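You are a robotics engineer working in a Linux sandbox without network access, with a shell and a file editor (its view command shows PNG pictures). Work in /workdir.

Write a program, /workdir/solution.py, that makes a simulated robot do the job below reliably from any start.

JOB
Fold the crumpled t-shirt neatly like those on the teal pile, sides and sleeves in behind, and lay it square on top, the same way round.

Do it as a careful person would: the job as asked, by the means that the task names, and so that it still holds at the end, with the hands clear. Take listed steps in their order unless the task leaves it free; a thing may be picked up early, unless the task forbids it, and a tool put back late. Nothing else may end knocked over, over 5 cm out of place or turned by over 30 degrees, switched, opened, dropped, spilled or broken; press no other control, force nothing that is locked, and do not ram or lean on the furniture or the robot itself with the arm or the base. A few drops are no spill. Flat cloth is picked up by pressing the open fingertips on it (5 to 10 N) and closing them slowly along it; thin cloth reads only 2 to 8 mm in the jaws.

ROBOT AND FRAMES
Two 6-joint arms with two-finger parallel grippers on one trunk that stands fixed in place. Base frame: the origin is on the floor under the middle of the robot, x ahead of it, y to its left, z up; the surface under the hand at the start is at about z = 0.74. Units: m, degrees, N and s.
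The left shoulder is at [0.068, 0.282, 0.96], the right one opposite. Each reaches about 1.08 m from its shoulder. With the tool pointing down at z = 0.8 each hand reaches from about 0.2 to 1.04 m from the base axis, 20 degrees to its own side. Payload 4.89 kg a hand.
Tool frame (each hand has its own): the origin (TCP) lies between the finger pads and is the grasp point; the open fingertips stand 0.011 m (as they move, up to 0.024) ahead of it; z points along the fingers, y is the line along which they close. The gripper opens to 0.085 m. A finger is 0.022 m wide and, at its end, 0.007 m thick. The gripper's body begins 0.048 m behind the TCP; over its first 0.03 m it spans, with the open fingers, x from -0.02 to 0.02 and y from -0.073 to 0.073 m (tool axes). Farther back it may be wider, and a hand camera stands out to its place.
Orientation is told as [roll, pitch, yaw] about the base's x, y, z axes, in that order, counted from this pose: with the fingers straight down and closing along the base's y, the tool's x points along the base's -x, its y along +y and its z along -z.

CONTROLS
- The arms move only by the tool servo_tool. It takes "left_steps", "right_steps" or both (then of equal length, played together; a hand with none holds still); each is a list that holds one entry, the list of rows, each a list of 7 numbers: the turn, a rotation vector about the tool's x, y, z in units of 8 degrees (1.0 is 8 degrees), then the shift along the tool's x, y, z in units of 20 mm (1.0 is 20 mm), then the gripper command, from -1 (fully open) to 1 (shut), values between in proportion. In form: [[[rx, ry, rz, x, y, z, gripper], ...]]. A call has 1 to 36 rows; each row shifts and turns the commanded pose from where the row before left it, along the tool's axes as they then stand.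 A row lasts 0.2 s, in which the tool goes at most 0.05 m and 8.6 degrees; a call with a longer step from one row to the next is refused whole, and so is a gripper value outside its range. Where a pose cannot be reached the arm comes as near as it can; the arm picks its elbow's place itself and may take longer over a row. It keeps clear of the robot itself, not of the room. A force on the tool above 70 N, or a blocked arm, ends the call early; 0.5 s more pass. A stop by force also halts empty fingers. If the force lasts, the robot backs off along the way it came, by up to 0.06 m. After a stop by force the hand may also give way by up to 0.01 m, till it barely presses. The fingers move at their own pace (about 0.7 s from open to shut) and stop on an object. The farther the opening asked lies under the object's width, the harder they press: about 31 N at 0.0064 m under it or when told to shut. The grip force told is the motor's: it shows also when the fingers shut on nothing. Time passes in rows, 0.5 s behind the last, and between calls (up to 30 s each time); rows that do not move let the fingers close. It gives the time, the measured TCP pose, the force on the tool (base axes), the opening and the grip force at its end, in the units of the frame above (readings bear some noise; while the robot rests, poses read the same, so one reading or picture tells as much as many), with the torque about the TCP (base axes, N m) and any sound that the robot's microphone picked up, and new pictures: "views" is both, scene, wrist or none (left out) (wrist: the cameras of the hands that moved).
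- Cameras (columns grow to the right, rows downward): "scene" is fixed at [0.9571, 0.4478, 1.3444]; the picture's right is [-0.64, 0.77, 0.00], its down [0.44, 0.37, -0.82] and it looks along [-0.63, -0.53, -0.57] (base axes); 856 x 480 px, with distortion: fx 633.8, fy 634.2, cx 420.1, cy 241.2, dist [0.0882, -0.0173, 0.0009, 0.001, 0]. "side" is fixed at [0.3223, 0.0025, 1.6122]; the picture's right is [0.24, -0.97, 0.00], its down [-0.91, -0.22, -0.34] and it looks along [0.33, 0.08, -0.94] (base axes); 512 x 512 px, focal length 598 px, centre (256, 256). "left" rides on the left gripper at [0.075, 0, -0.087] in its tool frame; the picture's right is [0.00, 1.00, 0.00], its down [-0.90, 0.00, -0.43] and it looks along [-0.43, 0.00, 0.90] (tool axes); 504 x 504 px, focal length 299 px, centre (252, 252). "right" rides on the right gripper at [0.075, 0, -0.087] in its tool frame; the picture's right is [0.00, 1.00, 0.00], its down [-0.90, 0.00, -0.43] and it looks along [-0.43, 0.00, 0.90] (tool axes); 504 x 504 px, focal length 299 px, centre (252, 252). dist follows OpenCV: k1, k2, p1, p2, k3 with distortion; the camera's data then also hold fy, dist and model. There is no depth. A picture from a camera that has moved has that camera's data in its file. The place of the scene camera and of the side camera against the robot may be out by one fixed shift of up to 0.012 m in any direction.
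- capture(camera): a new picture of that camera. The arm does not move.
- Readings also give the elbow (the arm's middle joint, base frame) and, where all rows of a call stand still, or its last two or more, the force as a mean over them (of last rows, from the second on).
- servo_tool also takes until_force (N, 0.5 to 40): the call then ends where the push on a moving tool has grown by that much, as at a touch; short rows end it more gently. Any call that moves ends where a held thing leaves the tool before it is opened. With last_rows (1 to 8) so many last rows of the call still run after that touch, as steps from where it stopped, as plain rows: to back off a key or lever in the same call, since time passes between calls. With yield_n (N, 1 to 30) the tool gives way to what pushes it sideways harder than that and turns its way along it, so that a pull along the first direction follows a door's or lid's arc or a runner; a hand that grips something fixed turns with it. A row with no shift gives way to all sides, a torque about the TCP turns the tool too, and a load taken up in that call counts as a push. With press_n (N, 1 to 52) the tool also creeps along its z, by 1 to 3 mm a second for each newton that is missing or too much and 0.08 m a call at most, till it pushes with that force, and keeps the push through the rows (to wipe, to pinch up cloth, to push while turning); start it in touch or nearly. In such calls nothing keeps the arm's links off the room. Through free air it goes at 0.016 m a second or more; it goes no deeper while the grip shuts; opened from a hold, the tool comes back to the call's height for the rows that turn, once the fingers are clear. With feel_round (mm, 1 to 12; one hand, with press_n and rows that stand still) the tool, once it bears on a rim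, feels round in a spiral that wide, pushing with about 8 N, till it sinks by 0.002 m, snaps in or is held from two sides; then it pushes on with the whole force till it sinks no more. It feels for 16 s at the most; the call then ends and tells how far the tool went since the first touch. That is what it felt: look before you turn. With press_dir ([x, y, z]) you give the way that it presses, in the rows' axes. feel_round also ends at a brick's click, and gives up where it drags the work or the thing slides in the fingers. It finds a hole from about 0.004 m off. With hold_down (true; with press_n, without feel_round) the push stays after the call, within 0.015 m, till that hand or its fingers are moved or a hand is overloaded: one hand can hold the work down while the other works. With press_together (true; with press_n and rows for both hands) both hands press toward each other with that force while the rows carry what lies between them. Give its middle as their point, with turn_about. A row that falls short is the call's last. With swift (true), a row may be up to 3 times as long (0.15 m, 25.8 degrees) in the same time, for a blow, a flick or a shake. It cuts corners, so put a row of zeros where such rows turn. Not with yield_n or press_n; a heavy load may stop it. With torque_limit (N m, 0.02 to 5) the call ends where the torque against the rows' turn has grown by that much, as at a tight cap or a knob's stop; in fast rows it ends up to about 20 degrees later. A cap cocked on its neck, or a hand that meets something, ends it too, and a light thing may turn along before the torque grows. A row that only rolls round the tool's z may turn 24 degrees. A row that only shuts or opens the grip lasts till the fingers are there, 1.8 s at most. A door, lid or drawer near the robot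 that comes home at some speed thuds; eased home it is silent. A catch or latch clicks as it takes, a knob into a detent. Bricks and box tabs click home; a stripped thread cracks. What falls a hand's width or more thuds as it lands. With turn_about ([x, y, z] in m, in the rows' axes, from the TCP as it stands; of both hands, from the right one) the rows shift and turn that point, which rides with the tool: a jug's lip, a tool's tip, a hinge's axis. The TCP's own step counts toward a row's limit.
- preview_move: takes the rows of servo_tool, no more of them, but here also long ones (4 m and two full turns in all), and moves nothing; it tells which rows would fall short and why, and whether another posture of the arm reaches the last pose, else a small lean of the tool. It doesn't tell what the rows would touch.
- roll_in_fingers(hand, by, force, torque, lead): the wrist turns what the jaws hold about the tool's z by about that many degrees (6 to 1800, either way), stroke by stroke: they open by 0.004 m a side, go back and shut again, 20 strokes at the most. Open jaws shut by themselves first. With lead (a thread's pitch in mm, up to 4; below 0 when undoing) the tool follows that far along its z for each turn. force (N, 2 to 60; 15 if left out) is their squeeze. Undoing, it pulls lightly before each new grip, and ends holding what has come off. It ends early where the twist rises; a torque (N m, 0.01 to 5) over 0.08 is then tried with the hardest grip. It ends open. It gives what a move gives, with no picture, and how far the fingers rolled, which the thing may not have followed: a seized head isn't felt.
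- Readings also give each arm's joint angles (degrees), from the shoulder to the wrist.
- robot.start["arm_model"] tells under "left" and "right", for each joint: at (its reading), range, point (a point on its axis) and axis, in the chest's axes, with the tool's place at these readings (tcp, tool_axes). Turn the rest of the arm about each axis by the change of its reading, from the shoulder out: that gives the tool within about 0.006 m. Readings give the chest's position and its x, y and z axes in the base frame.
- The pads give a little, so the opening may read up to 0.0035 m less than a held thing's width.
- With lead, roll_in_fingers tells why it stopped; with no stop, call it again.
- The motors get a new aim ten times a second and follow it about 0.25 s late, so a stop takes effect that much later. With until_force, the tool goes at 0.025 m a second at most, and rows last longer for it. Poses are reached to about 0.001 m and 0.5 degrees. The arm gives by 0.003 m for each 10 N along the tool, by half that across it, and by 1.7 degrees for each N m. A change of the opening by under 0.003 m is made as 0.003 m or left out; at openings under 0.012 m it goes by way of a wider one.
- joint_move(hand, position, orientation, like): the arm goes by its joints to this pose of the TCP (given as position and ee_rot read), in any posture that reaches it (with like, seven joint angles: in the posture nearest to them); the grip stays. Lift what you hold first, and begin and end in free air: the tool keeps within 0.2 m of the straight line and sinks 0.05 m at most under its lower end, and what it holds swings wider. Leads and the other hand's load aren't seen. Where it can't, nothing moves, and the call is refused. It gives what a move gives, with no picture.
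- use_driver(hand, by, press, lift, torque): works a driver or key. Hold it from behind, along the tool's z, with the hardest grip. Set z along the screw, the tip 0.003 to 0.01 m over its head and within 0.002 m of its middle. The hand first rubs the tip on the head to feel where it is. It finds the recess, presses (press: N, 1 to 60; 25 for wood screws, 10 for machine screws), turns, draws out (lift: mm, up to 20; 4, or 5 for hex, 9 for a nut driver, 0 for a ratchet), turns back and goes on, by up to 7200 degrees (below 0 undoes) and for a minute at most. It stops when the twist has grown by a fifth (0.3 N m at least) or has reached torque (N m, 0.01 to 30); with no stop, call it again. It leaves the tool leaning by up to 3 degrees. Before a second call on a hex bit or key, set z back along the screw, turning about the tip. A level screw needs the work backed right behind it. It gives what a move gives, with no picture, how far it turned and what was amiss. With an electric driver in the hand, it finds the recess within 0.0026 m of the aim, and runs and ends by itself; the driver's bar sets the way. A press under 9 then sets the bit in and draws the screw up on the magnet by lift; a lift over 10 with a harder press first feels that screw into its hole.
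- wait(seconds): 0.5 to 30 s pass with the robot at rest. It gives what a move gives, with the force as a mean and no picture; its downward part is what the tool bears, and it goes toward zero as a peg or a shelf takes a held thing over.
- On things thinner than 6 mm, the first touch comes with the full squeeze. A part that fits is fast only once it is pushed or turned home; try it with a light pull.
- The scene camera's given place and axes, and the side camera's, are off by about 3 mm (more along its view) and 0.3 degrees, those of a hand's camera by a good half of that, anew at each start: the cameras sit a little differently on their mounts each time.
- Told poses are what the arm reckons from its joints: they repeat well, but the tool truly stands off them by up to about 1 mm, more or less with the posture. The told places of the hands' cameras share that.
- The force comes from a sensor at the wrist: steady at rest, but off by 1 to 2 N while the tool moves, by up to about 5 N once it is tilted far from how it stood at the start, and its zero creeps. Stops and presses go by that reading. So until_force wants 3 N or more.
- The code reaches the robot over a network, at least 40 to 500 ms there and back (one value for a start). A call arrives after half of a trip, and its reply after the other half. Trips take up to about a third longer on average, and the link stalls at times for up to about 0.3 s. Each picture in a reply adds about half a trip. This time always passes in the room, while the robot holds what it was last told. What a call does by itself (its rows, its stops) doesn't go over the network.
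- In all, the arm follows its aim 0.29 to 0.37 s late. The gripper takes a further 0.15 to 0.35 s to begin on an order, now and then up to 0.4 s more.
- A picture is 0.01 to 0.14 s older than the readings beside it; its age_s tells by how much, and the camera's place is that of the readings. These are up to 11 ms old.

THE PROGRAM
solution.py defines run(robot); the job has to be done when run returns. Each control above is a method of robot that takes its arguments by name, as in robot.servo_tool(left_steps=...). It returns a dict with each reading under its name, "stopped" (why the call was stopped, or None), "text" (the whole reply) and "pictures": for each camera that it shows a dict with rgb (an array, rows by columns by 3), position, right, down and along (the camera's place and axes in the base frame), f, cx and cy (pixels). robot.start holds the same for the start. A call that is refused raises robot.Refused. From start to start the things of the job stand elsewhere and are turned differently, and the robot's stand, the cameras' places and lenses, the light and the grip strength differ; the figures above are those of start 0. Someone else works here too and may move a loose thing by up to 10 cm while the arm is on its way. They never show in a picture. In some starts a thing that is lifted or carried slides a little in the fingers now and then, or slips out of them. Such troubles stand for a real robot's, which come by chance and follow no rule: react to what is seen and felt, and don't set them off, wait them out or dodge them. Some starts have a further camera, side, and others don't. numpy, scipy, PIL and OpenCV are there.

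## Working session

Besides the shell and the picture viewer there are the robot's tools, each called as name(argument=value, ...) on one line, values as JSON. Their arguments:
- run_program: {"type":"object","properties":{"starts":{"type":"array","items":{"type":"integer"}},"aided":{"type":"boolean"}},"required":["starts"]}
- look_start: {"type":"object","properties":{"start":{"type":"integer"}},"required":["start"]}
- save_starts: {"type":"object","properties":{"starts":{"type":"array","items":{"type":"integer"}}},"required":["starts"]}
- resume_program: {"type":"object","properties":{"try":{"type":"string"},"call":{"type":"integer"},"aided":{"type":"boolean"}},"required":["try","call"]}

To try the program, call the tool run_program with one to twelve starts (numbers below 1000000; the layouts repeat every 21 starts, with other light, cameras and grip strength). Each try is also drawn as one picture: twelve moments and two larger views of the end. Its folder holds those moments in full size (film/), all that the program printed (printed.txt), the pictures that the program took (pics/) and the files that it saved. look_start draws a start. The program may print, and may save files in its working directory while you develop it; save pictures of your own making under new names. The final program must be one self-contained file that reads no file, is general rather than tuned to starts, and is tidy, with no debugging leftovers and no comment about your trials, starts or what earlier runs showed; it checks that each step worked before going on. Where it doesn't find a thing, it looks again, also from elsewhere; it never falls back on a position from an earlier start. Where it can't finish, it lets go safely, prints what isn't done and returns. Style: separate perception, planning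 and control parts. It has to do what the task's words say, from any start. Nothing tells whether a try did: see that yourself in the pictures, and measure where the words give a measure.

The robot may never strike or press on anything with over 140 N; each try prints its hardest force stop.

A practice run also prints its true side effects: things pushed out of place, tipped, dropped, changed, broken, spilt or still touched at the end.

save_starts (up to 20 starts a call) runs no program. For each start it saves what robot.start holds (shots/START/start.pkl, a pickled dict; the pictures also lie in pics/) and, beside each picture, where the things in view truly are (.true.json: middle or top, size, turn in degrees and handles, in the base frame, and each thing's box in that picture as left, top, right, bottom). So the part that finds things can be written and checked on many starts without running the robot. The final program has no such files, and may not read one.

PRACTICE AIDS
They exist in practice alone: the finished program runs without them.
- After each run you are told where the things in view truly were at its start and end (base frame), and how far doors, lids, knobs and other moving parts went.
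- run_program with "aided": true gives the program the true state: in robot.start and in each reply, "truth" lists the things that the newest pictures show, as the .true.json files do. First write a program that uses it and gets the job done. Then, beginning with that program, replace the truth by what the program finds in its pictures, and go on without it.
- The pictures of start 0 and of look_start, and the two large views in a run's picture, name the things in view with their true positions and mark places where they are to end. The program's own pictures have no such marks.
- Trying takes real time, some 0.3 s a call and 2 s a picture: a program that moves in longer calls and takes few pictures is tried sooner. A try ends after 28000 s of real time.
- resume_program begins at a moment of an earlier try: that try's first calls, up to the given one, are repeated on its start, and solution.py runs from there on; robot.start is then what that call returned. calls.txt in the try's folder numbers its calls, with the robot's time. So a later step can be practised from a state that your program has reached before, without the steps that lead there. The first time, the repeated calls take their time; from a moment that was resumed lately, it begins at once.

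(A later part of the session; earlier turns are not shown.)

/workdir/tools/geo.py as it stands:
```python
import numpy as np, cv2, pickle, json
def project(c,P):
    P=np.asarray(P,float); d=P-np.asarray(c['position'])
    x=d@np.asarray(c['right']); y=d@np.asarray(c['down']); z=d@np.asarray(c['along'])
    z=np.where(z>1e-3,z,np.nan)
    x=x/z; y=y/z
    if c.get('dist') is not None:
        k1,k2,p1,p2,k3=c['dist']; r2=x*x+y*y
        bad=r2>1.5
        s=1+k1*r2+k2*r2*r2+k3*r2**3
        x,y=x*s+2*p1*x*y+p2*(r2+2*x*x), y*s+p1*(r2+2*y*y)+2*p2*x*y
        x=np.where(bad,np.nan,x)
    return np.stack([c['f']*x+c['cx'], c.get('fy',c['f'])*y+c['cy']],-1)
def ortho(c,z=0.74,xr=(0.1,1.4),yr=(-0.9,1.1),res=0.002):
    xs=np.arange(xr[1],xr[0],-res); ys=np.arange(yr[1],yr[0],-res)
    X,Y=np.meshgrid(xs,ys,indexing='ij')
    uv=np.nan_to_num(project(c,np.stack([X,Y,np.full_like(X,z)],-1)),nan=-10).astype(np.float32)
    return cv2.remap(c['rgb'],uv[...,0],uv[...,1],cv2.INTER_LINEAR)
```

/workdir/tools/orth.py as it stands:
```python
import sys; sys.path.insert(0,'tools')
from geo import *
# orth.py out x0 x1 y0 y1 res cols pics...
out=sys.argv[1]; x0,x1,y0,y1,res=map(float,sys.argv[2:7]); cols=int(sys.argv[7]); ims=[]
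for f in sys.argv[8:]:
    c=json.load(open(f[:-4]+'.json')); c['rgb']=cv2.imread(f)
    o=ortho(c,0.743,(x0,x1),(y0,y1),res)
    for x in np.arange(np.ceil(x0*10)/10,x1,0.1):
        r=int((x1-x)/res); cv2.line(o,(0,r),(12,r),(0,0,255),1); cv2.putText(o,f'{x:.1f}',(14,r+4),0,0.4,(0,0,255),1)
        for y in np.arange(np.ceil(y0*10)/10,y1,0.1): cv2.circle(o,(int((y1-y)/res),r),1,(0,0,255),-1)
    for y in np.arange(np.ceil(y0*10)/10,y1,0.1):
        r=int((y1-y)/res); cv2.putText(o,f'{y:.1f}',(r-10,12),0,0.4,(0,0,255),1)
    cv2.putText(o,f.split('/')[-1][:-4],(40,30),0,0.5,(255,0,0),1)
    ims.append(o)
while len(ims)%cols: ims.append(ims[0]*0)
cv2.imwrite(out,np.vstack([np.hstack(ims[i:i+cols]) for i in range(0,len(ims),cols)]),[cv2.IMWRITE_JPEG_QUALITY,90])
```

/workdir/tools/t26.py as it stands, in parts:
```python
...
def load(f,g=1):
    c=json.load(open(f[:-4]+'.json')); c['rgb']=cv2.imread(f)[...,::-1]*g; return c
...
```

View /workdir/view/a.jpg

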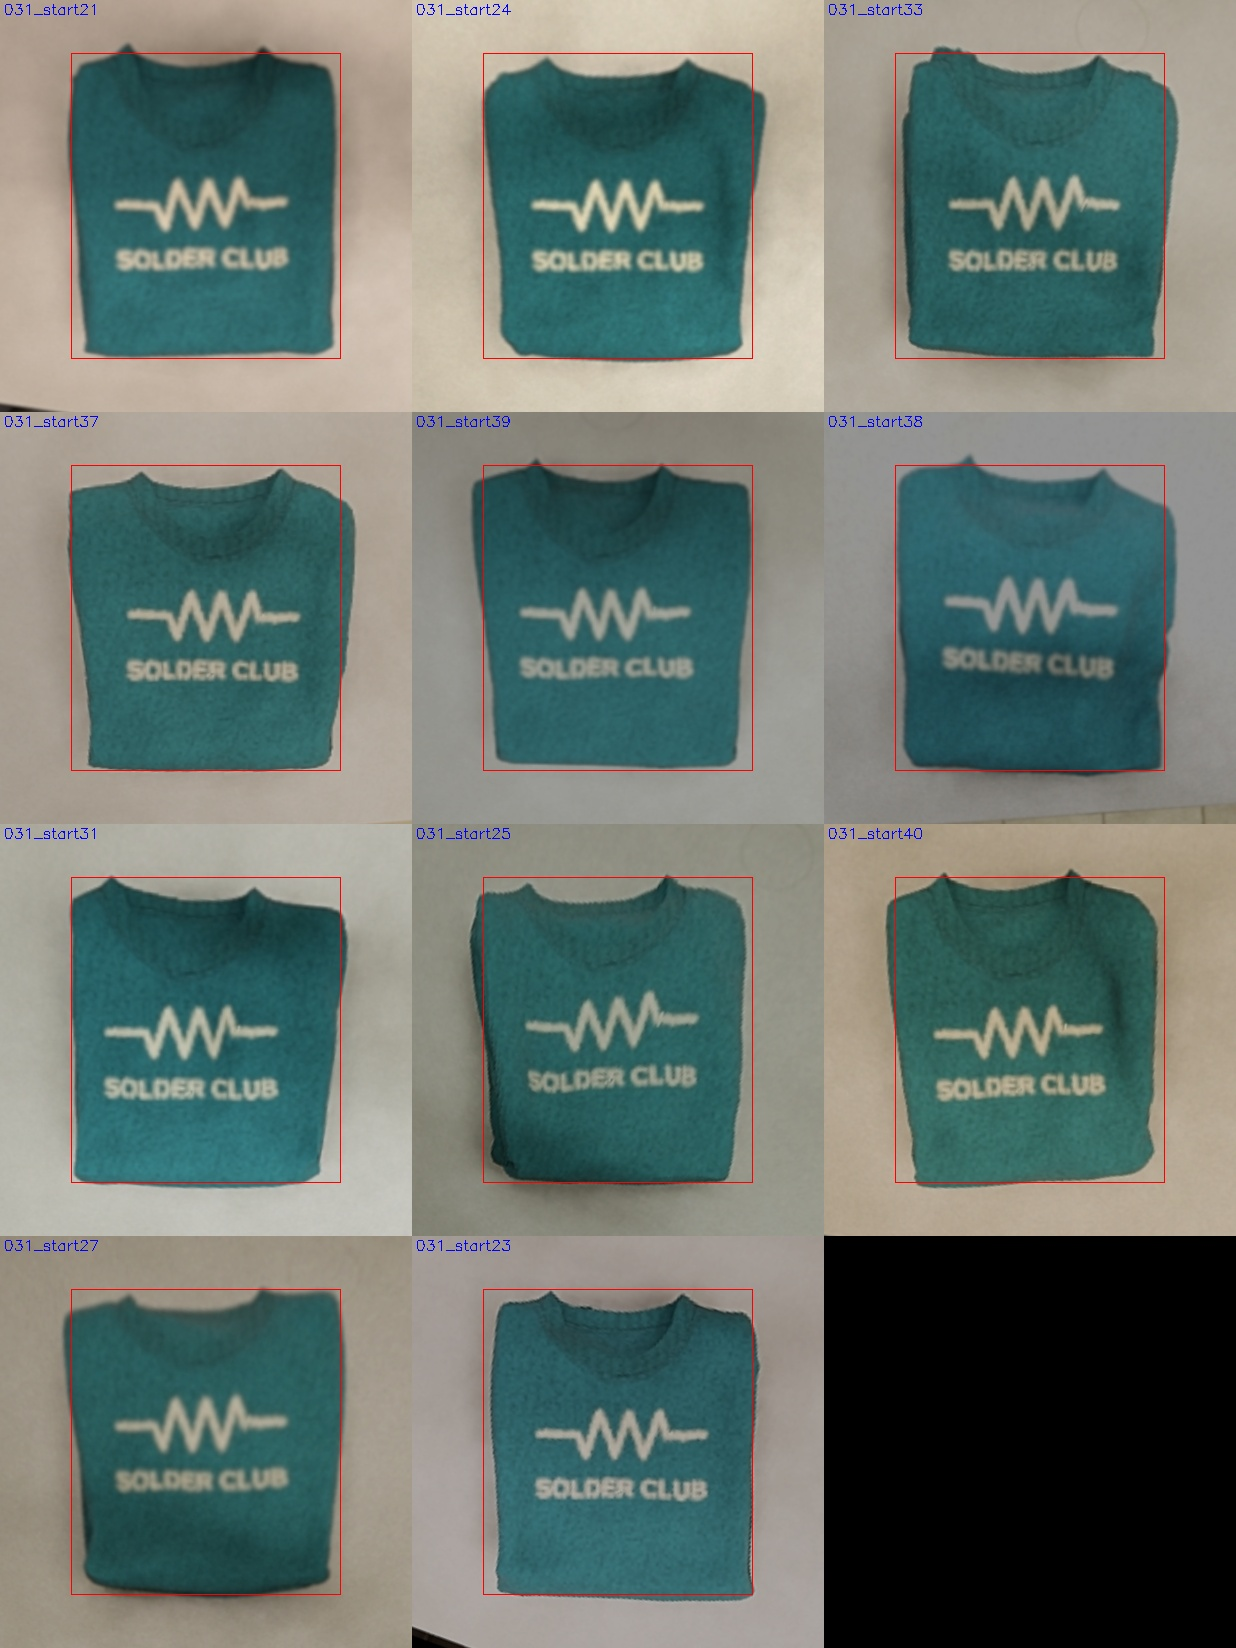

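```bash
cd /workdir; cp -r src src_v6; sed -n 1,110p runs/031_start22/printed.txt | grep '^\[' | cut -c1-190; ls runs/031_start22/pics | grep png | head -60 | tr '\n' ' '; echo; for s in 21 24 33 37 39 38 31 25 40 27 23; do grep 'stack/grasp/pinch/press' runs/031_start$s/printed.txt | grep -o 'g[0-9.]* ' | tr '\n' ' '; grep OUTLINE runs/031_start$s/printed.txt | cut -c10-200; done
```

```text
[1] work/look/look/survey t=2.7 real=5 l [0.672, 0.36, 1.304] [0, 5, 0] F1 g85.1 | r [0.673, -0.26, 1.305] [0, 5, 0] F0 g85.1 
[2] work/look/look t=5.7 real=9 l [0.727, 0.322, 1.306] [0, -5, 0] F1 g85.1 | r [0.727, -0.077, 1.175] [0, 3, 0] F0 g85.1 
[3] work/shake_out/grasp_corner/grasp t=9.8 real=14 l [0.876, 0.438, 0.868] [0, 0, 63] F0 g39.5 | r [0.48, -0.36, 1.124] [0, 0, 0] F0 g39.9 
[4] work/shake_out/grasp_corner/grasp/pinch t=11.9 real=20 l [0.875, 0.439, 0.768] [0, 0, 63] F0 g39.5 | r [0.48, -0.36, 1.124] [0, 0, 0] F0 g39.9 
[5] work/shake_out/grasp_corner/grasp/pinch/press t=17.1 real=69 l [0.876, 0.439, 0.766] [0, 0, 63] F6 g3.5 | r [0.48, -0.36, 1.124] [0, 0, 0] F1 g39.9 
[6] work/shake_out/trail t=27.6 real=191 l [0.942, 0.431, 0.913] [0, 0, 40] F0 g3.5 | r [0.48, -0.361, 1.125] [0, 0, 0] F0 g39.9 
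[7] work/shake_out/trail t=29.5 real=214 l [1.016, 0.498, 0.794] [-10, -15, 42] F1 g3.5 | r [0.48, -0.36, 1.125] [0, 0, 0] F0 g39.9 
[8] work/shake_out/glance t=32.8 real=243 l [1.016, 0.498, 0.794] [-10, -15, 42] F1 g3.5 | r [0.62, 0.045, 1.304] [12, -5, -1] F1 g85.1 
[9] work/shake_out/grasp_corner/grasp t=36.6 real=275 l [1.016, 0.498, 0.795] [-10, -15, 42] F0 g3.5 | r [0.717, 0.143, 0.868] [0, 0, 85] F0 g39.5 
[10] work/shake_out/grasp_corner/grasp/pinch t=38.6 real=290 l [1.016, 0.498, 0.794] [-10, -15, 42] F1 g3.5 | r [0.717, 0.143, 0.768] [0, 0, 84] F1 g39.5 
[11] work/shake_out/grasp_corner/grasp/pinch/press t=46.6 real=387 l [1.016, 0.497, 0.795] [-10, -15, 42] F1 g3.5 | r [0.718, 0.144, 0.767] [0, 0, 85] F7 g3.5 
[12] work/shake_out/hang_between_corners t=54.6 real=482 l [0.548, 0.51, 1.245] [0, 0, 90] F2 g3.5 | r [0.546, 0.08, 1.242] [0, 0, 90] F1 g3.5 
[13] work/shake_out/hang_between_corners/stretch t=59.5 real=551 l [0.547, 0.509, 1.245] [0, 0, 90] F2 g3.5 | r [0.545, -0.01, 1.242] [0, 0, 90] F3 g3.5 stopped in row 20 (right hand): the f
[14] work/shake_out/hang_between_corners t=65.3 real=656 l [0.886, 0.544, 0.794] [0, 0, 90] F1 g3.5 | r [0.88, 0.036, 0.794] [-10, -6, 91] F2 g3.5 
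[15] work/shake_out/release t=68.7 real=705 l [0.886, 0.544, 0.794] [0, 0, 90] F1 g3.5 | r [0.88, 0.035, 0.863] [-10, -6, 91] F1 g34.7 
[16] work/shake_out/glance t=72.5 real=754 l [0.886, 0.544, 0.794] [0, 0, 90] F0 g3.5 | r [0.612, 0.046, 1.303] [14, -4, -1] F1 g85.1 
[17] work/shake_out/grasp_corner/grasp t=76.6 real=796 l [0.886, 0.545, 0.794] [0, 0, 90] F1 g3.5 | r [0.86, 0.052, 0.87] [0, -16, 92] F1 g39.9 
[18] work/shake_out/grasp_corner/grasp/pinch t=78.6 real=817 l [0.886, 0.544, 0.794] [0, 0, 90] F1 g3.5 | r [0.862, 0.051, 0.77] [0, -16, 92] F1 g39.9 
[19] work/shake_out/grasp_corner/grasp/pinch/press t=86.8 real=999 l [0.886, 0.544, 0.794] [0, 0, 90] F1 g3.5 | r [0.863, 0.051, 0.768] [-1, -16, 92] F6 g3.8 
[20] work/shake_out/hang_between_corners t=94.0 real=1153 l [0.546, 0.508, 1.245] [0, 0, 90] F1 g3.5 | r [0.548, 0.081, 1.243] [0, 0, 90] F1 g3.8 
[21] work/shake_out/hang_between_corners/stretch t=99.7 real=1238 l [0.547, 0.506, 1.245] [0, 0, 90] F2 g3.5 | r [0.548, -0.032, 1.244] [0, 0, 90] F2 g3.8 stopped in row 25 (right hand): the
[22] work/shake_out/hang_between_corners t=105.6 real=1325 l [0.885, 0.544, 0.794] [0, 0, 90] F1 g3.5 | r [0.882, 0.015, 0.793] [-5, -2, 90] F1 g3.8 
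[23] work/shake_out/release t=108.4 real=1371 l [0.885, 0.544, 0.794] [0, 0, 90] F1 g3.5 | r [0.881, 0.014, 0.863] [-10, -5, 90] F1 g34.7 
[24] work/shake_out/glance t=112.2 real=1427 l [0.885, 0.544, 0.794] [0, 0, 90] F1 g3.5 | r [0.613, 0.042, 1.304] [15, -4, 0] F1 g85.1 
[25] work/shake_out/grasp_corner/grasp t=116.1 real=1484 l [0.885, 0.544, 0.794] [0, 0, 90] F1 g3.5 | r [0.879, 0.015, 0.868] [-4, -13, 66] F1 g40.3 
[26] work/shake_out/grasp_corner/grasp/pinch t=118.0 real=1507 l [0.885, 0.544, 0.794] [0, 0, 90] F1 g3.5 | r [0.882, 0.019, 0.77] [0, -8, 67] F1 g40.3 
[27] work/shake_out/grasp_corner/grasp/pinch/press t=130.7 real=1663 l [0.885, 0.544, 0.794] [0, 0, 90] F1 g3.5 | r [0.883, 0.019, 0.768] [0, -8, 67] F6 g2.8 
[28] work/shake_out/hang_between_corners t=138.7 real=1786 l [0.547, 0.509, 1.244] [0, 0, 90] F1 g3.5 | r [0.544, 0.08, 1.241] [0, 0, 90] F0 g2.8 
[29] work/shake_out/hang_between_corners/stretch t=146.2 real=1891 l [0.547, 0.507, 1.244] [0, 0, 90] F2 g3.5 | r [0.543, -0.075, 1.241] [0, 0, 90] F2 g2.8 stopped in row 33 (right hand): th
[30] work/shake_out/hang_between_corners t=151.9 real=1976 l [0.886, 0.544, 0.794] [0, 0, 90] F1 g3.5 | r [0.884, -0.028, 0.794] [-6, -2, 90] F2 g2.8 
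[31] work/shake_out/release t=154.9 real=2021 l [0.886, 0.544, 0.794] [0, 0, 90] F1 g3.5 | r [0.885, -0.028, 0.864] [-6, -2, 90] F0 g34.7 
[32] work/shake_out/glance t=158.7 real=2073 l [0.886, 0.544, 0.794] [0, 0, 90] F1 g3.5 | r [0.614, 0.043, 1.306] [15, -4, 0] F1 g84.7 
[33] work/shake_out/grasp_corner/grasp t=162.2 real=2117 l [0.886, 0.544, 0.794] [0, 0, 90] F1 g3.5 | r [0.669, 0.152, 0.867] [0, 0, 13] F0 g39.9 
[34] work/shake_out/grasp_corner/grasp/pinch t=164.2 real=2141 l [0.886, 0.544, 0.794] [0, 0, 90] F1 g3.5 | r [0.669, 0.155, 0.769] [0, 0, 13] F0 g39.9 
[35] work/shake_out/grasp_corner/grasp/pinch/press t=168.3 real=2210 l [0.886, 0.544, 0.795] [0, 0, 90] F1 g3.5 | r [0.67, 0.155, 0.766] [0, 0, 13] F7 g3.5 
[36] work/shake_out/hang_between_corners t=176.5 real=2349 l [0.546, 0.508, 1.244] [0, 0, 90] F1 g3.5 | r [0.547, 0.079, 1.242] [0, 0, 90] F1 g3.5 
[37] work/shake_out/hang_between_corners/stretch t=180.9 real=2383 l [0.546, 0.507, 1.244] [0, 0, 90] F3 g3.5 | r [0.545, 0.003, 1.242] [0, 0, 90] F2 g3.5 stopped in row 18 (right hand): the
[38] work/shake_out/hang_between_corners t=186.8 real=2425 l [0.885, 0.54, 0.794] [0, 0, 90] F1 g3.5 | r [0.881, 0.047, 0.793] [-10, -6, 91] F1 g3.5 
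[39] work/shake_out/release t=189.6 real=2441 l [0.885, 0.54, 0.794] [0, 0, 90] F1 g3.5 | r [0.881, 0.047, 0.862] [-10, -6, 91] F0 g35.7 
[40] work/shake_out/glance t=193.4 real=2460 l [0.885, 0.54, 0.794] [0, 0, 90] F0 g3.5 | r [0.613, 0.043, 1.305] [14, -4, 0] F1 g85.1 
[41] work/shake_out/release t=196.5 real=2470 l [0.886, 0.54, 0.865] [0, 0, 90] F0 g35.7 | r [0.613, 0.044, 1.304] [14, -4, 0] F1 g85.1 
[42] work/look/look t=200.3 real=2473 l [0.677, 0.293, 1.305] [0, 1, 0] F1 g85.1 | r [0.73, -0.077, 1.175] [0, 4, 0] F1 g85.1 
[43] work/spread/grasp t=204.2 real=2476 l [0.627, 0.441, 0.868] [0, 0, -8] F0 g40.3 | r [0.588, 0.155, 0.867] [0, 0, -8] F0 g40.3 
[44] work/spread/grasp/pinch t=206.4 real=2480 l [0.628, 0.443, 0.768] [0, 0, -8] F1 g40.3 | r [0.588, 0.157, 0.768] [0, 0, -8] F0 g40.3 
[45] work/spread/grasp/pinch/press t=214.9 real=2515 l [0.628, 0.442, 0.767] [0, 0, -8] F8 g4.6 | r [0.588, 0.158, 0.767] [1, 0, -8] F7 g3.2 
[46] work/spread t=222.4 real=2547 l [0.786, 0.415, 1.268] [0, -6, 0] F0 g4.6 | r [0.773, 0.163, 1.262] [29, -31, -8] F1 g2.8 
[47] work/spread/stretch t=225.6 real=2557 l [0.786, 0.414, 1.268] [0, -6, 0] F1 g4.6 | r [0.773, 0.116, 1.26] [29, -31, -8] F2 g2.8 stopped in row 12 (right hand): the force on the tool cha
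[48] work/spread t=234.0 real=2590 l [0.559, 0.432, 0.768] [0, 0, 0] F3 g4.6 | r [0.56, 0.154, 0.769] [0, 0, 0] F1 g2.8 
[49] work/spread/unpinch/press t=241.8 real=2617 l [0.56, 0.433, 0.766] [0, 0, 0] F1 g44.4 | r [0.56, 0.152, 0.766] [0, 0, 0] F1 g44.4 
[50] work/spread/unpinch t=243.3 real=2621 l [0.559, 0.432, 0.847] [0, 0, 0] F1 g44.4 | r [0.56, 0.153, 0.845] [0, 0, 0] F1 g44.4 
[51] work/look/look t=246.7 real=2623 l [0.7, 0.294, 1.305] [0, 0, 0] F1 g85.1 | r [0.732, -0.076, 1.175] [0, 3, 0] F1 g85.1 
[52] work/tuck_right/grasp_side/grasp t=250.8 real=2626 l [0.898, 0.221, 0.867] [0, 0, 2] F1 g39.9 | r [0.559, 0.2, 0.868] [4, -4, 2] F0 g39.5 
[53] work/tuck_right/grasp_side/grasp/pinch t=252.8 real=2629 l [0.898, 0.221, 0.769] [0, 0, 3] F1 g39.9 | r [0.563, 0.202, 0.768] [0, 0, 2] F1 g39.9 
[54] work/tuck_right/grasp_side/grasp/pinch/press t=265.9 real=2680 l [0.899, 0.221, 0.766] [0, 0, 3] F6 g3.2 | r [0.564, 0.202, 0.767] [0, 0, 2] F6 g3.2 
[55] work/tuck_right t=282.0 real=2777 l [0.944, 0.402, 0.912] [0, 0, 25] F2 g3.2 | r [0.594, 0.235, 0.911] [9, 4, 26] F2 g2.8 
[56] work/tuck_right t=284.7 real=2794 l [1.007, 0.258, 0.779] [-7, -10, 26] F1 g3.2 | r [0.659, 0.092, 0.78] [0, 0, 25] F2 g2.8 
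[57] work/tuck_right/release t=287.9 real=2812 l [1.016, 0.237, 0.848] [-10, -15, 26] F1 g20.3 | r [0.669, 0.069, 0.85] [0, 0, 25] F1 g19.9 
[58] work/look/look t=291.6 real=2817 l [0.721, 0.308, 1.304] [0, -2, 0] F1 g85.1 | r [0.728, -0.076, 1.175] [0, 3, 0] F1 g85.1 
[59] work/tuck_left/grasp_side/grasp t=295.7 real=2821 l [0.934, 0.401, 0.869] [0, 0, 24] F1 g40.3 | r [0.598, 0.246, 0.867] [0, 0, 24] F0 g40.3 
[60] work/tuck_left/grasp_side/grasp/pinch t=297.8 real=2825 l [0.933, 0.4, 0.768] [0, 0, 24] F1 g40.3 | r [0.598, 0.246, 0.769] [0, 0, 24] F1 g40.3 
[61] work/tuck_left/grasp_side/grasp/pinch/press t=310.4 real=2908 l [0.934, 0.4, 0.766] [0, 0, 24] F6 g4.6 | r [0.598, 0.246, 0.766] [0, 0, 24] F5 g2.8 
[62] work/tuck_left t=315.1 real=2937 l [0.935, 0.402, 0.776] [0, 0, 25] F1 g4.6 | r [0.597, 0.244, 0.775] [0, 0, 24] F0 g2.8 
[63] work/tuck_left/release t=317.9 real=2952 l [0.925, 0.424, 0.845] [0, 0, 25] F1 g19.9 | r [0.587, 0.268, 0.845] [0, 0, 24] F0 g19.6 
[64] work/look/look t=321.5 real=2957 l [0.716, 0.247, 1.305] [0, -6, 0] F1 g85.1 | r [0.732, -0.074, 1.176] [0, 3, 0] F0 g85.1 
[65] work/draw_nearer/grasp t=325.4 real=2961 l [0.48, 0.361, 1.126] [0, 0, 0] F1 g40.3 | r [0.631, 0.159, 0.868] [0, 0, 26] F1 g40.9 
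[66] work/draw_nearer/grasp/pinch t=327.4 real=2965 l [0.48, 0.361, 1.126] [0, 0, 0] F1 g40.3 | r [0.631, 0.16, 0.769] [0, 0, 27] F0 g40.9 
[67] work/draw_nearer/grasp/pinch/press t=335.4 real=3011 l [0.479, 0.361, 1.126] [0, 0, 0] F1 g40.3 | r [0.631, 0.161, 0.767] [0, -1, 27] F5 g6.6 
[68] work/draw_nearer t=338.3 real=3027 l [0.48, 0.361, 1.126] [0, 0, 0] F1 g40.3 | r [0.537, 0.111, 0.77] [0, 0, 27] F1 g3.8 
[69] work/draw_nearer/release t=341.3 real=3039 l [0.48, 0.361, 1.126] [0, 0, 0] F1 g40.3 | r [0.537, 0.111, 0.839] [0, 0, 27] F1 g35.3 
[70] work/look/look t=344.7 real=3043 l [0.695, 0.228, 1.305] [0, -2, 0] F1 g85.1 | r [0.733, -0.076, 1.175] [0, 4, 0] F0 g85.1 
[71] work/stack/grasp t=349.8 real=3048 l [0.698, 0.263, 0.868] [0, 0, -64] F1 g80.5 | r [0.75, 0.153, 0.867] [-6, -1, 117] F0 g80.1 
[72] work/stack/grasp/pinch t=352.0 real=3051 l [0.699, 0.263, 0.769] [0, 0, -64] F1 g80.5 | r [0.752, 0.155, 0.768] [0, 0, 116] F0 g80.1 
[73] work/stack/grasp/pinch/press t=357.8 real=3094 l [0.7, 0.262, 0.767] [0, 0, -64] F5 g3.8 | r [0.752, 0.155, 0.769] [0, 0, 116] F5 g6.6 
[74] work/stack/unpinch/press t=361.7 real=3117 l [0.699, 0.262, 0.762] [0, 0, -64] F1 g80.1 | r [0.752, 0.155, 0.76] [0, 0, 116] F0 g80.8 
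[75] work/stack/unpinch t=363.1 real=3123 l [0.699, 0.262, 0.841] [0, 0, -64] F0 g80.1 | r [0.752, 0.155, 0.839] [0, 0, 116] F1 g80.5 
[76] work/put_down/let_go t=364.4 real=3124 l [0.699, 0.262, 0.842] [0, 0, -64] F0 g80.1 | r [0.752, 0.155, 0.84] [0, 0, 117] F0 g80.5 
[77] work/put_down/let_go t=367.6 real=3126 l [0.699, 0.262, 0.925] [0, 0, -64] F0 g39.9 | r [0.751, 0.153, 0.925] [-6, -1, 117] F1 g40.3 
[78] work/put_down/let_go t=370.4 real=3128 l [0.48, 0.358, 1.125] [0, 0, 0] F1 g39.9 | r [0.751, 0.153, 0.925] [-6, -1, 117] F1 g40.3 
[79] work/put_down/let_go t=374.6 real=3131 l [0.48, 0.358, 1.126] [0, 0, 0] F1 g39.9 | r [0.479, -0.36, 1.124] [0, 0, 0] F1 g40.3 
[80] work/put_down/let_go t=375.8 real=3132 l [0.48, 0.36, 1.124] [0, 0, 0] F1 g39.9 | r [0.48, -0.36, 1.124] [0, 0, 0] F1 g40.3 
[81] work/look/look t=378.6 real=3135 l [0.672, 0.211, 1.306] [0, -2, 0] F1 g84.7 | r [0.731, -0.076, 1.175] [0, 4, 0] F0 g85.1 
[82] work/stack/grasp t=383.9 real=3139 l [0.687, 0.255, 0.867] [0, 0, -63] F1 g80.1 | r [0.742, 0.147, 0.868] [0, 0, 117] F0 g80.1 
[83] work/stack/grasp/pinch t=386.0 real=3143 l [0.688, 0.256, 0.769] [0, 0, -63] F1 g80.1 | r [0.742, 0.148, 0.767] [0, 0, 117] F1 g80.1 
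[84] work/stack/grasp/pinch/press t=395.8 real=3216 l [0.688, 0.256, 0.767] [0, 0, -63] F5 g4.9 | r [0.743, 0.148, 0.769] [0, 0, 117] F6 g8.0 
[85] work/stack/unpinch/press t=399.7 real=3243 l [0.688, 0.256, 0.76] [0, 0, -63] F1 g80.8 | r [0.742, 0.148, 0.761] [0, 0, 117] F0 g80.1 
[86] work/stack/unpinch t=401.2 real=3250 l [0.688, 0.256, 0.841] [0, 0, -63] F0 g80.8 | r [0.742, 0.148, 0.841] [0, 0, 117] F1 g80.1 
000_left.png 000_right.png 000_scene.png 000_side.png 001_left.png 001_right.png 002_left.png 002_right.png 004_left.png 004_right.png 012_right.png 014_right.png 025_right.png 027_right.png 039_right.png 041_right.png 052_right.png 053_right.png 063_right.png 065_left.png 065_right.png 067_left.png 067_right.png 077_left.png 077_right.png 079_left.png 079_right.png 087_left.png 087_right.png 088_left.png 088_right.png 095_left.png 095_right.png 096_left.png 096_right.png 102_left.png 102_right.png 103_left.png 103_right.png 114_left.png 114_right.png 116_left.png 116_right.png 127_left.png 127_right.png 128_left.png 128_right.png 140_left.png 140_right.png 141_left.png 141_right.png 147_right.png 148_right.png 156_right.png 157_right.png 165_right.png 166_right.png 174_right.png 175_right.png 183_right.png 
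g6.6  g8.0   collar 0.118 length 0.362 spread True | left print 0.194 hem 0.161 min 0.167 out 0.009 tucked False | right print 0.189 hem 0.156 min 0.157 out 0.009 tucked False
 collar 0.118 length 0.367 spread True | left print 0.237 hem 0.161 min 0.183 out 0.037 tucked False | right print 0.096 hem 0.084 min 0.085 out 0.002 tucked True
 collar 0.113 length 0.370 spread True | left print 0.096 hem 0.112 min 0.095 out 0.002 tucked True | right print 0.092 hem 0.086 min 0.086 out 0.001 tucked True
g7.3  g6.8   collar 0.113 length 0.362 spread True | left print 0.200 hem 0.163 min 0.170 out 0.011 tucked False | right print 0.194 hem 0.160 min 0.164 out 0.012 tucked False
 collar 0.113 length 0.366 spread True | left print 0.233 hem 0.162 min 0.183 out 0.035 tucked False | right print 0.093 hem 0.088 min 0.077 out 0.005 tucked True
 collar 0.110 length 0.372 spread True | left print 0.096 hem 0.106 min 0.095 out 0.004 tucked True | right print 0.090 hem 0.097 min 0.089 out 0.005 tucked True
 collar 0.110 length 0.371 spread True | left print 0.097 hem 0.101 min 0.097 out 0.003 tucked True | right print 0.087 hem 0.085 min 0.083 out 0.006 tucked True
g6.8  g7.2   collar 0.112 length 0.341 spread True | left print 0.203 hem 0.157 min 0.158 out 0.012 tucked False | right print 0.194 hem 0.156 min 0.160 out 0.015 tucked False
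 collar 0.109 length 0.364 spread True | left print 0.233 hem 0.157 min 0.177 out 0.035 tucked False | right print 0.091 hem 0.079 min 0.079 out 0.004 tucked True
 collar 0.106 length 0.371 spread True | left print 0.094 hem 0.121 min 0.092 out 0.003 tucked True | right print 0.091 hem 0.081 min 0.077 out 0.001 tucked True
g8.3  g7.2   collar 0.112 length 0.358 spread True | left print 0.208 hem 0.166 min 0.176 out 0.012 tucked False | right print 0.192 hem 0.156 min 0.162 out 0.017 tucked False
 collar 0.110 length 0.366 spread True | left print 0.237 hem 0.163 min 0.185 out 0.033 tucked False | right print 0.089 hem 0.096 min 0.088 out 0.003 tucked True
 collar 0.106 length 0.368 spread True | left print 0.100 hem 0.104 min 0.099 out 0.002 tucked True | right print 0.091 hem 0.096 min 0.090 out 0.002 tucked True
 collar 0.108 length 0.371 spread True | left print 0.101 hem 0.098 min 0.086 out 0.003 tucked True | right print 0.089 hem 0.090 min 0.088 out 0.004 tucked True
g7.0  g7.8   collar 0.117 length 0.359 spread True | left print 0.199 hem 0.167 min 0.170 out 0.006 tucked False | right print 0.196 hem 0.150 min 0.156 out 0.020 tucked False
 collar 0.116 length 0.366 spread True | left print 0.225 hem 0.164 min 0.183 out 0.035 tucked False | right print 0.096 hem 0.093 min 0.092 out 0.002 tucked True
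 collar 0.113 length 0.369 spread True | left print 0.095 hem 0.103 min 0.095 out 0.002 tucked True | right print 0.100 hem 0.089 min 0.088 out 0.002 tucked True
g7.8  g8.9   collar 0.117 length 0.231 spread True | left print 0.202 hem 0.157 min 0.158 out 0.008 tucked False | right print 0.196 hem 0.144 min 0.148 out 0.015 tucked False
 collar 0.112 length 0.363 spread True | left print 0.230 hem 0.154 min 0.172 out 0.036 tucked False | right print 0.094 hem 0.091 min 0.091 out 0.004 tucked True
 collar 0.111 length 0.362 spread True | left print 0.097 hem 0.119 min 0.097 out 0.006 tucked True | right print 0.105 hem 0.088 min 0.084 out 0.003 tucked True
 collar 0.118 length 0.249 spread True | left print 0.096 hem 0.100 min 0.094 out 0.004 tucked True | right print 0.105 hem 0.103 min 0.103 out 0.001 tucked True
g8.0  g6.8   collar 0.113 length 0.359 spread True | left print 0.198 hem 0.159 min 0.167 out 0.012 tucked False | right print 0.190 hem 0.160 min 0.157 out 0.016 tucked False
 collar 0.110 length 0.367 spread True | left print 0.234 hem 0.167 min 0.184 out 0.033 tucked False | right print 0.095 hem 0.082 min 0.079 out 0.003 tucked True
 collar 0.106 length 0.365 spread True | left print 0.094 hem 0.107 min 0.094 out 0.007 tucked True | right print 0.096 hem 0.090 min 0.088 out 0.003 tucked True
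g7.6  g8.0   collar 0.116 length 0.198 spread True | left print 0.201 hem 0.174 min 0.174 out 0.005 tucked False | right print 0.195 hem 0.148 min 0.148 out 0.016 tucked False
 collar 0.113 length 0.363 spread True | left print 0.241 hem 0.157 min 0.182 out 0.038 tucked False | right print 0.090 hem 0.084 min 0.082 out 0.006 tucked True
 collar 0.109 length 0.369 spread True | left print 0.094 hem 0.112 min 0.093 out 0.005 tucked True | right print 0.092 hem 0.083 min 0.081 out 0.002 tucked True
 collar 0.114 length 0.314 spread True | left print 0.095 hem 0.097 min 0.093 out 0.004 tucked True | right print 0.090 hem 0.077 min 0.081 out 0.001 tucked True
g8.3  g6.4   collar 0.122 length 0.356 spread True | left print 0.191 hem 0.141 min 0.152 out 0.014 tucked False | right print 0.199 hem 0.163 min 0.172 out 0.022 tucked False
 collar 0.118 length 0.361 spread True | left print 0.213 hem 0.152 min 0.169 out 0.023 tucked False | right print 0.092 hem 0.093 min 0.091 out 0.001 tucked True
 collar 0.116 length 0.364 spread True | left print 0.094 hem 0.095 min 0.091 out 0.005 tucked True | right print 0.088 hem 0.101 min 0.086 out 0.001 tucked True
g8.4  g6.8   collar 0.109 length 0.217 spread True | left print 0.206 hem 0.154 min 0.159 out 0.007 tucked False | right print 0.198 hem 0.161 min 0.165 out 0.014 tucked False
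 collar 0.108 length 0.365 spread True | left print 0.238 hem 0.164 min 0.184 out 0.037 tucked False | right print 0.094 hem 0.084 min 0.086 out 0.002 tucked True
 collar 0.107 length 0.366 spread True | left print 0.095 hem 0.096 min 0.093 out 0.001 tucked True | right print 0.098 hem 0.094 min 0.094 out 0.001 tucked True
 collar 0.109 length 0.325 spread True | left print 0.095 hem 0.095 min 0.093 out 0.002 tucked True | right print 0.098 hem 0.085 min 0.088 out 0.001 tucked True
g7.6  g7.1   collar 0.112 length 0.362 spread True | left print 0.204 hem 0.168 min 0.172 out 0.015 tucked False | right print 0.196 hem 0.152 min 0.154 out 0.020 tucked False
 collar 0.114 length 0.368 spread True | left print 0.240 hem 0.160 min 0.184 out 0.035 tucked False | right print 0.091 hem 0.085 min 0.081 out 0.002 tucked True
 collar 0.109 length 0.370 spread True | left print 0.102 hem 0.110 min 0.101 out 0.002 tucked True | right print 0.093 hem 0.093 min 0.091 out 0.001 tucked True
```

```bash
cd /workdir; P=runs/031_start22/pics; python tools/orth.py view/a.jpg 0.48 1.12 -0.1 0.66 0.002 4 $P/012_right.png $P/025_right.png $P/039_right.png $P/052_right.png $P/063_right.png $P/065_left.png $P/077_left.png $P/087_left.png $P/095_left.png $P/102_left.png $P/114_left.png $P/127_left.png; ls runs/031_start40/pics | grep png | head -40 | tr '\n' ' '; grep -h 'stretch' runs/031_start40/printed.txt | cut -c1-170
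```

```text
000_left.png 000_right.png 000_scene.png 000_side.png 001_left.png 001_right.png 002_left.png 002_right.png 004_left.png 004_right.png 011_right.png 012_right.png 023_right.png 025_right.png 036_right.png 038_right.png 049_right.png 050_right.png 060_right.png 063_left.png 063_right.png 064_left.png 064_right.png 075_left.png 075_right.png 076_left.png 076_right.png 084_left.png 084_right.png 085_left.png 085_right.png 092_left.png 092_right.png 093_left.png 093_right.png 097_left.png 097_right.png 102_left.png 102_right.png [13] work/shake_out/hang_between_corners/stretch t=54.7 real=453 l [0.396, 0.294, 1.246] [0, 0, 90] F3 g3.2 | r [0.394, -0.189, 1.242] [0, 0, 90] F3 g3.5 stopped in row 1
[21] work/shake_out/hang_between_corners/stretch t=89.6 real=1210 l [0.395, 0.294, 1.245] [0, 0, 90] F3 g3.2 | r [0.394, -0.238, 1.243] [0, 0, 90] F2 g4.0 stopped in row 
[29] work/shake_out/hang_between_corners/stretch t=127.1 real=1793 l [0.393, 0.294, 1.244] [0, 0, 90] F4 g3.5 | r [0.391, -0.26, 1.24] [0, 0, -90] F3 g3.5 stopped in row 
[37] work/shake_out/hang_between_corners/stretch t=163.0 real=2312 l [0.393, 0.295, 1.244] [0, 0, 90] F3 g3.5 | r [0.395, -0.234, 1.244] [0, 0, 90] F3 g3.5 stopped in row
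[47] work/spread/stretch t=204.7 real=2517 l [0.635, 0.254, 1.268] [0, 0, 0] F4 g3.5 | r [0.634, -0.032, 1.269] [0, 0, 0] F4 g3.5 stopped in row 14 (left hand): the force
```

View /workdir/view/a.jpg

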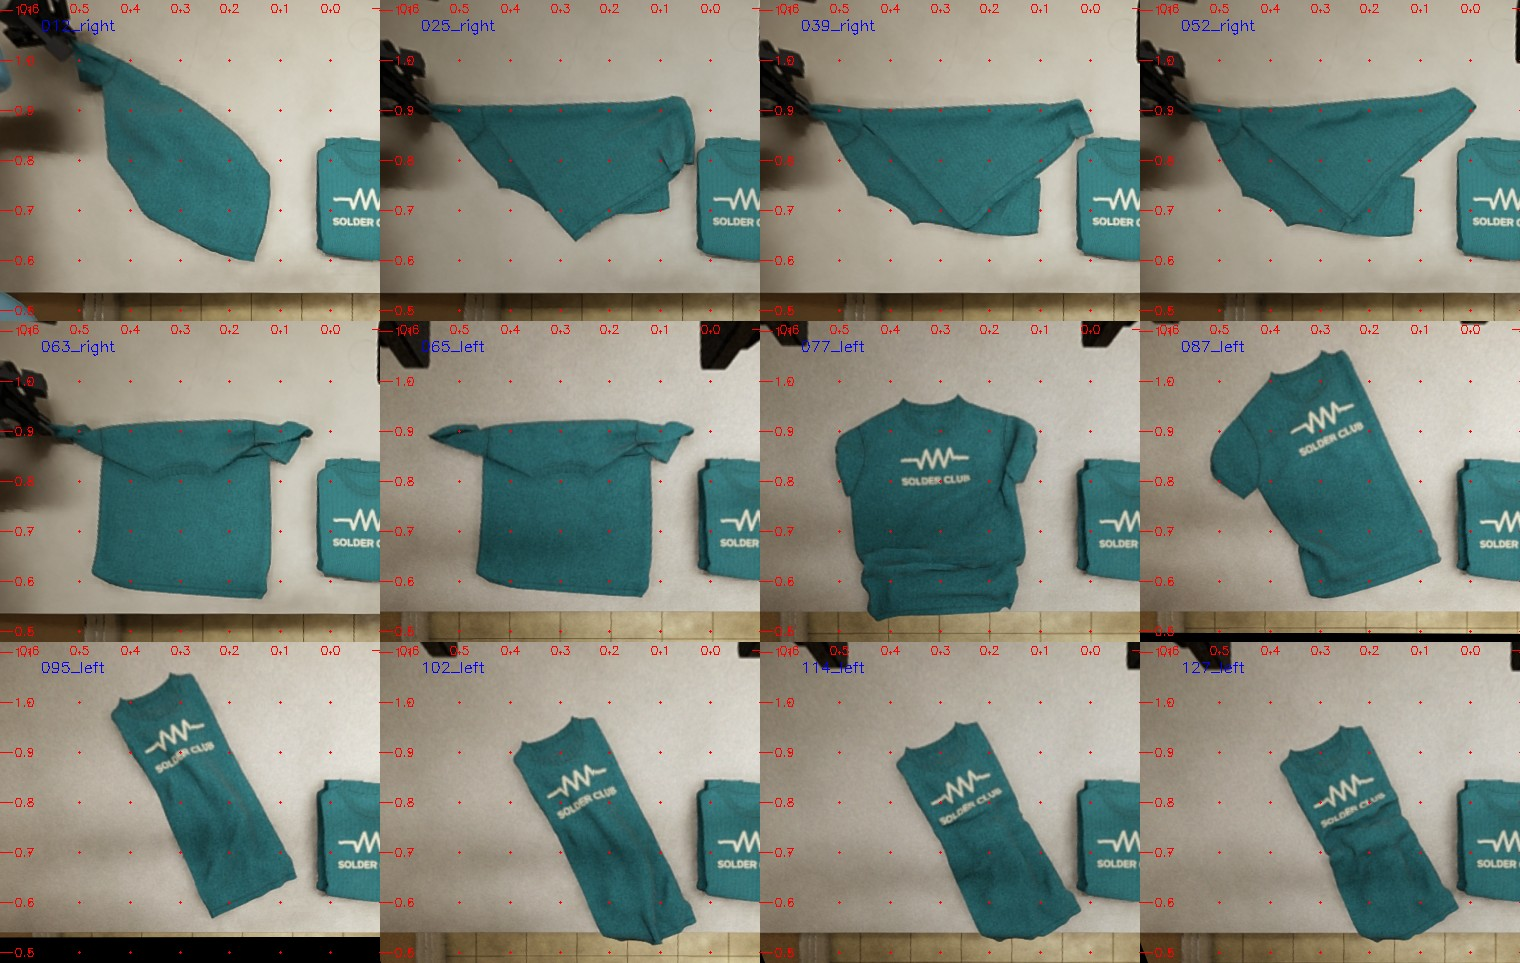

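```bash
cd /workdir; cat > tools/hist.py <<'EOF'
# hist.py run first_pic last_pic : top views of all looks and glances
import sys,glob,json,re,subprocess
run=sys.argv[1]; a,b=int(sys.argv[2]),int(sys.argv[3])
T=open(f'runs/{run}/printed.txt').read(); near=float(re.search(r'ROOM (\S+)',T)[1]); left=float(re.search(r'ROOM \S+ \S+ (\S+)',T)[1])
F=[f for f in sorted(glob.glob(f'runs/{run}/pics/*_left.png')+glob.glob(f'runs/{run}/pics/*_right.png')) if a<=int(f.split('/')[-1][:3])<=b and json.load(open(f[:-4]+'.json'))['position'][2]>1.33]
F=[f for i,f in enumerate(F) if not(i+1<len(F) and 'left' in f and 'left' in F[i+1] and int(F[i+1].split('/')[-1][:3])-int(f.split('/')[-1][:3])<3)]
print(len(F))
subprocess.run(['python','tools/orth.py','view/a.jpg',str(near-0.04),str(near+0.6),str(left-0.95),str(left-0.17),'0.0025','5']+F[:25])
EOF
python tools/hist.py 031_start22 135 999; grep -n 'STEP\|stretch\|pinch/press\|did not\|lay_aside/release' runs/031_start22/printed.txt | sed -n '26,200p' | sed 's/real=[0-9]*//; s/stopped.*//; s/work\/shake_out\///' | cut -c1-170
```

```text
24
107:[84] work/stack/grasp/pinch/press t=395.8  l [0.688, 0.256, 0.767] [0, 0, -63] F5 g4.9 | r [0.743, 0.148, 0.769] [0, 0, 117] F6 g8.0 
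108:[85] work/stack/unpinch/press t=399.7  l [0.688, 0.256, 0.76] [0, 0, -63] F1 g80.8 | r [0.742, 0.148, 0.761] [0, 0, 117] F0 g80.1 
110:A step did not work: a pinch missed the tucked side.
119:STEP stack 
122:[95] work/stack/grasp/pinch/press t=429.9  l [0.681, 0.252, 0.767] [0, 0, -65] F7 g3.8 | r [0.732, 0.144, 0.769] [0, 0, 116] F6 g8.0 
123:[96] work/stack/unpinch/press t=433.1  l [0.68, 0.252, 0.763] [0, 0, -65] F1 g80.1 | r [0.732, 0.144, 0.762] [0, 0, 116] F1 g80.1 
125:A step did not work: a pinch missed the tucked side.
134:STEP shake_out 
137:[106] grasp_corner/grasp/pinch/press t=464.5  l [0.869, 0.356, 0.768] [0, 0, 78] F6 g3.2 | r [0.479, -0.359, 1.124] [0, 0, 0] F1 g39.5 
143:[112] grasp_corner/grasp/pinch/press t=491.2  l [1.017, 0.498, 0.794] [-11, -15, 41] F1 g2.8 | r [0.686, 0.241, 0.768] [0, 0, 82] F5 g4.6 
145:[114] hang_between_corners/stretch t=503.5  l [0.546, 0.499, 1.244] [0, 0, 90] F2 g2.8 | r [0.546, 0.025, 1.242] [0, 0, 90] F2 g4.6 
151:[120] grasp_corner/grasp/pinch/press t=525.8  l [0.886, 0.526, 0.796] [0, 0, 90] F1 g2.8 | r [0.8, 0.084, 0.767] [0, 0, 80] F7 g2.8 
153:[122] hang_between_corners/stretch t=537.9  l [0.547, 0.508, 1.245] [0, 0, 90] F3 g2.8 | r [0.547, 0.01, 1.241] [0, 0, 90] F2 g2.8 
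159:[128] grasp_corner/grasp/pinch/press t=559.8  l [0.885, 0.538, 0.794] [0, 0, 90] F1 g2.8 | r [0.871, 0.062, 0.768] [0, -16, 88] F6 g2.4 
161:[130] hang_between_corners/stretch t=572.2  l [0.546, 0.509, 1.245] [0, 0, 90] F3 g2.8 | r [0.548, 0.003, 1.242] [0, 0, 90] F2 g2.4 
167:[136] grasp_corner/grasp/pinch/press t=598.4  l [0.885, 0.541, 0.795] [0, 0, 90] F1 g2.8 | r [0.858, 0.062, 0.766] [0, -8, 86] F6 g3.8 
169:[138] hang_between_corners/stretch t=612.6  l [0.547, 0.508, 1.244] [0, 0, 90] F3 g2.8 | r [0.548, -0.023, 1.242] [0, 0, 90] F2 g3.8 
175:[144] lay_aside/release t=644.6  l [1.018, 0.499, 0.863] [-11, -15, 41] F1 g34.7 | r [0.481, -0.36, 1.125] [0, 0, 0] F1 g85.1 
180:STEP shake_out 
183:[149] grasp_corner/grasp/pinch/press t=660.8  l [0.703, 0.152, 0.767] [0, 0, 52] F6 g4.6 | r [0.479, -0.359, 1.127] [0, 0, 0] F1 g39.9 
189:[155] grasp_corner/grasp/pinch/press t=689.8  l [1.018, 0.498, 0.797] [11, 15, -139] F1 g3.8 | r [0.693, 0.199, 0.769] [0, 0, 82] F5 g4.6 
191:[157] hang_between_corners/stretch t=701.8  l [0.545, 0.508, 1.242] [0, 0, -90] F2 g3.8 | r [0.547, 0.018, 1.242] [0, 0, 90] F2 g4.6 
197:[163] grasp_corner/grasp/pinch/press t=724.8  l [0.886, 0.532, 0.795] [0, 0, -90] F0 g3.8 | r [0.838, 0.062, 0.77] [0, -8, 60] F5 g5.3 
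199:[165] hang_between_corners/stretch t=737.1  l [0.546, 0.506, 1.245] [0, 0, -90] F3 g3.8 | r [0.548, 0.004, 1.243] [0, 0, 90] F2 g4.9 
205:[171] grasp_corner/grasp/pinch/press t=759.7  l [0.886, 0.54, 0.795] [0, 0, -90] F0 g3.8 | r [0.876, 0.053, 0.768] [0, -16, 60] F6 g5.9 
207:[173] hang_between_corners/stretch t=772.7  l [0.546, 0.506, 1.244] [0, 0, -90] F2 g3.8 | r [0.547, -0.001, 1.242] [0, 0, 90] F2 g5.3 
213:[179] grasp_corner/grasp/pinch/press t=799.4  l [0.886, 0.542, 0.795] [0, 0, -90] F1 g3.8 | r [0.877, 0.053, 0.766] [0, -16, 61] F7 g5.9 
215:[181] hang_between_corners/stretch t=812.3  l [0.546, 0.506, 1.244] [0, 0, -90] F2 g3.8 | r [0.548, -0.002, 1.243] [0, 0, 90] F2 g5.9 
221:[187] lay_aside/release t=843.8  l [1.016, 0.498, 0.864] [11, 15, -138] F1 g35.3 | r [0.48, -0.36, 1.125] [0, 0, 0] F0 g84.7 
226:STEP shake_out 
229:[192] grasp_corner/grasp/pinch/press t=862.8  l [0.654, 0.206, 0.767] [0, 0, 6] F5 g3.8 | r [0.479, -0.359, 1.125] [0, 0, 0] F0 g39.9 
235:[198] grasp_corner/grasp/pinch/press t=895.2  l [1.016, 0.498, 0.794] [10, 14, -139] F1 g3.8 | r [0.722, 0.142, 0.766] [0, 0, 94] F7 g3.8 
237:[200] hang_between_corners/stretch t=908.3  l [0.547, 0.507, 1.245] [0, 0, -90] F2 g3.8 | r [0.548, 0.005, 1.243] [0, 0, 90] F2 g3.8 
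243:[206] grasp_corner/grasp/pinch/press t=934.6  l [0.886, 0.539, 0.795] [0, 0, -90] F0 g3.8 | r [0.853, 0.07, 0.766] [0, -8, 58] F7 g3.5 
245:[208] hang_between_corners/stretch t=947.9  l [0.545, 0.508, 1.243] [0, 0, -90] F3 g3.8 | r [0.546, -0.028, 1.242] [0, 0, 90] F2 g3.2 
251:[214] grasp_corner/grasp/pinch/press t=971.0  l [0.886, 0.545, 0.795] [0, 0, -90] F1 g3.8 | r [0.893, 0.058, 0.766] [0, -16, 69] F6 g4.9 
253:[216] hang_between_corners/stretch t=984.3  l [0.546, 0.506, 1.245] [0, 0, -90] F2 g3.8 | r [0.545, -0.016, 1.24] [0, 0, 90] F2 g4.9 
261:STEP spread 
264:[224] work/spread/grasp/pinch/press t=1015.5  l [0.743, 0.503, 0.766] [0, 0, -7] F7 g3.5 | r [0.704, 0.174, 0.767] [0, 0, -7] F5 g3.5 
266:[226] work/spread/stretch t=1027.4  l [0.783, 0.438, 1.269] [0, -6, 0] F2 g3.5 | r [0.774, 0.072, 1.262] [29, -32, -8] F2 g3.2 
268:[228] work/spread/unpinch/press t=1039.7  l [0.559, 0.468, 0.764] [0, 0, 0] F3 g44.4 | r [0.558, 0.122, 0.765] [0, 0, 0] F1 g44.1 
273:STEP shake_out 
276:[233] grasp_corner/grasp/pinch/press t=1059.2  l [0.794, 0.075, 0.768] [0, 0, 86] F6 g2.8 | r [0.48, -0.36, 1.126] [0, 0, 0] F1 g40.3 
282:[239] grasp_corner/grasp/pinch/press t=1091.6  l [1.018, 0.496, 0.795] [11, 14, -139] F1 g2.4 | r [0.744, 0.147, 0.768] [0, 0, 73] F6 g3.5 
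284:[241] hang_between_corners/stretch t=1104.2  l [0.545, 0.508, 1.243] [0, 0, -90] F2 g2.4 | r [0.548, -0.005, 1.243] [0, 0, 90] F1 g3.5 
290:[247] grasp_corner/grasp/pinch/press t=1126.8  l [0.886, 0.543, 0.794] [0, 0, -90] F1 g2.4 | r [0.875, 0.048, 0.77] [0, -16, 90] F7 g4.9 
292:[249] hang_between_corners/stretch t=1139.9  l [0.545, 0.507, 1.244] [0, 0, -90] F2 g2.4 | r [0.55, -0.015, 1.244] [0, 0, 90] F2 g4.6 
298:[255] grasp_corner/grasp/pinch/press t=1166.5  l [0.886, 0.544, 0.795] [0, 0, -90] F0 g2.4 | r [0.876, 0.045, 0.768] [0, -16, 92] F6 g5.6 
300:[257] hang_between_corners/stretch t=1179.2  l [0.545, 0.507, 1.244] [0, 0, -90] F3 g2.4 | r [0.546, -0.021, 1.242] [0, 0, 90] F2 g5.3 
306:[263] grasp_corner/grasp/pinch/press t=1202.2  l [0.885, 0.545, 0.796] [0, 0, -90] F1 g2.4 | r [0.878, 0.042, 0.768] [0, -16, 86] F6 g3.2 
308:[265] hang_between_corners/stretch t=1217.9  l [0.546, 0.506, 1.244] [0, 0, -90] F3 g2.4 | r [0.545, -0.051, 1.24] [0, 0, 90] F2 g3.2 
315:[272] grasp_corner/grasp/pinch/press t=1243.2  l [0.694, 0.293, 0.767] [0, 0, 1] F6 g3.5 | r [0.479, -0.36, 1.126] [0, 0, 0] F1 g39.9 
318:[275] lay_aside/release t=1260.0  l [1.016, 0.498, 0.864] [10, 15, -139] F1 g34.7 | r [0.48, -0.36, 1.125] [0, 0, 0] F1 g39.9 
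```

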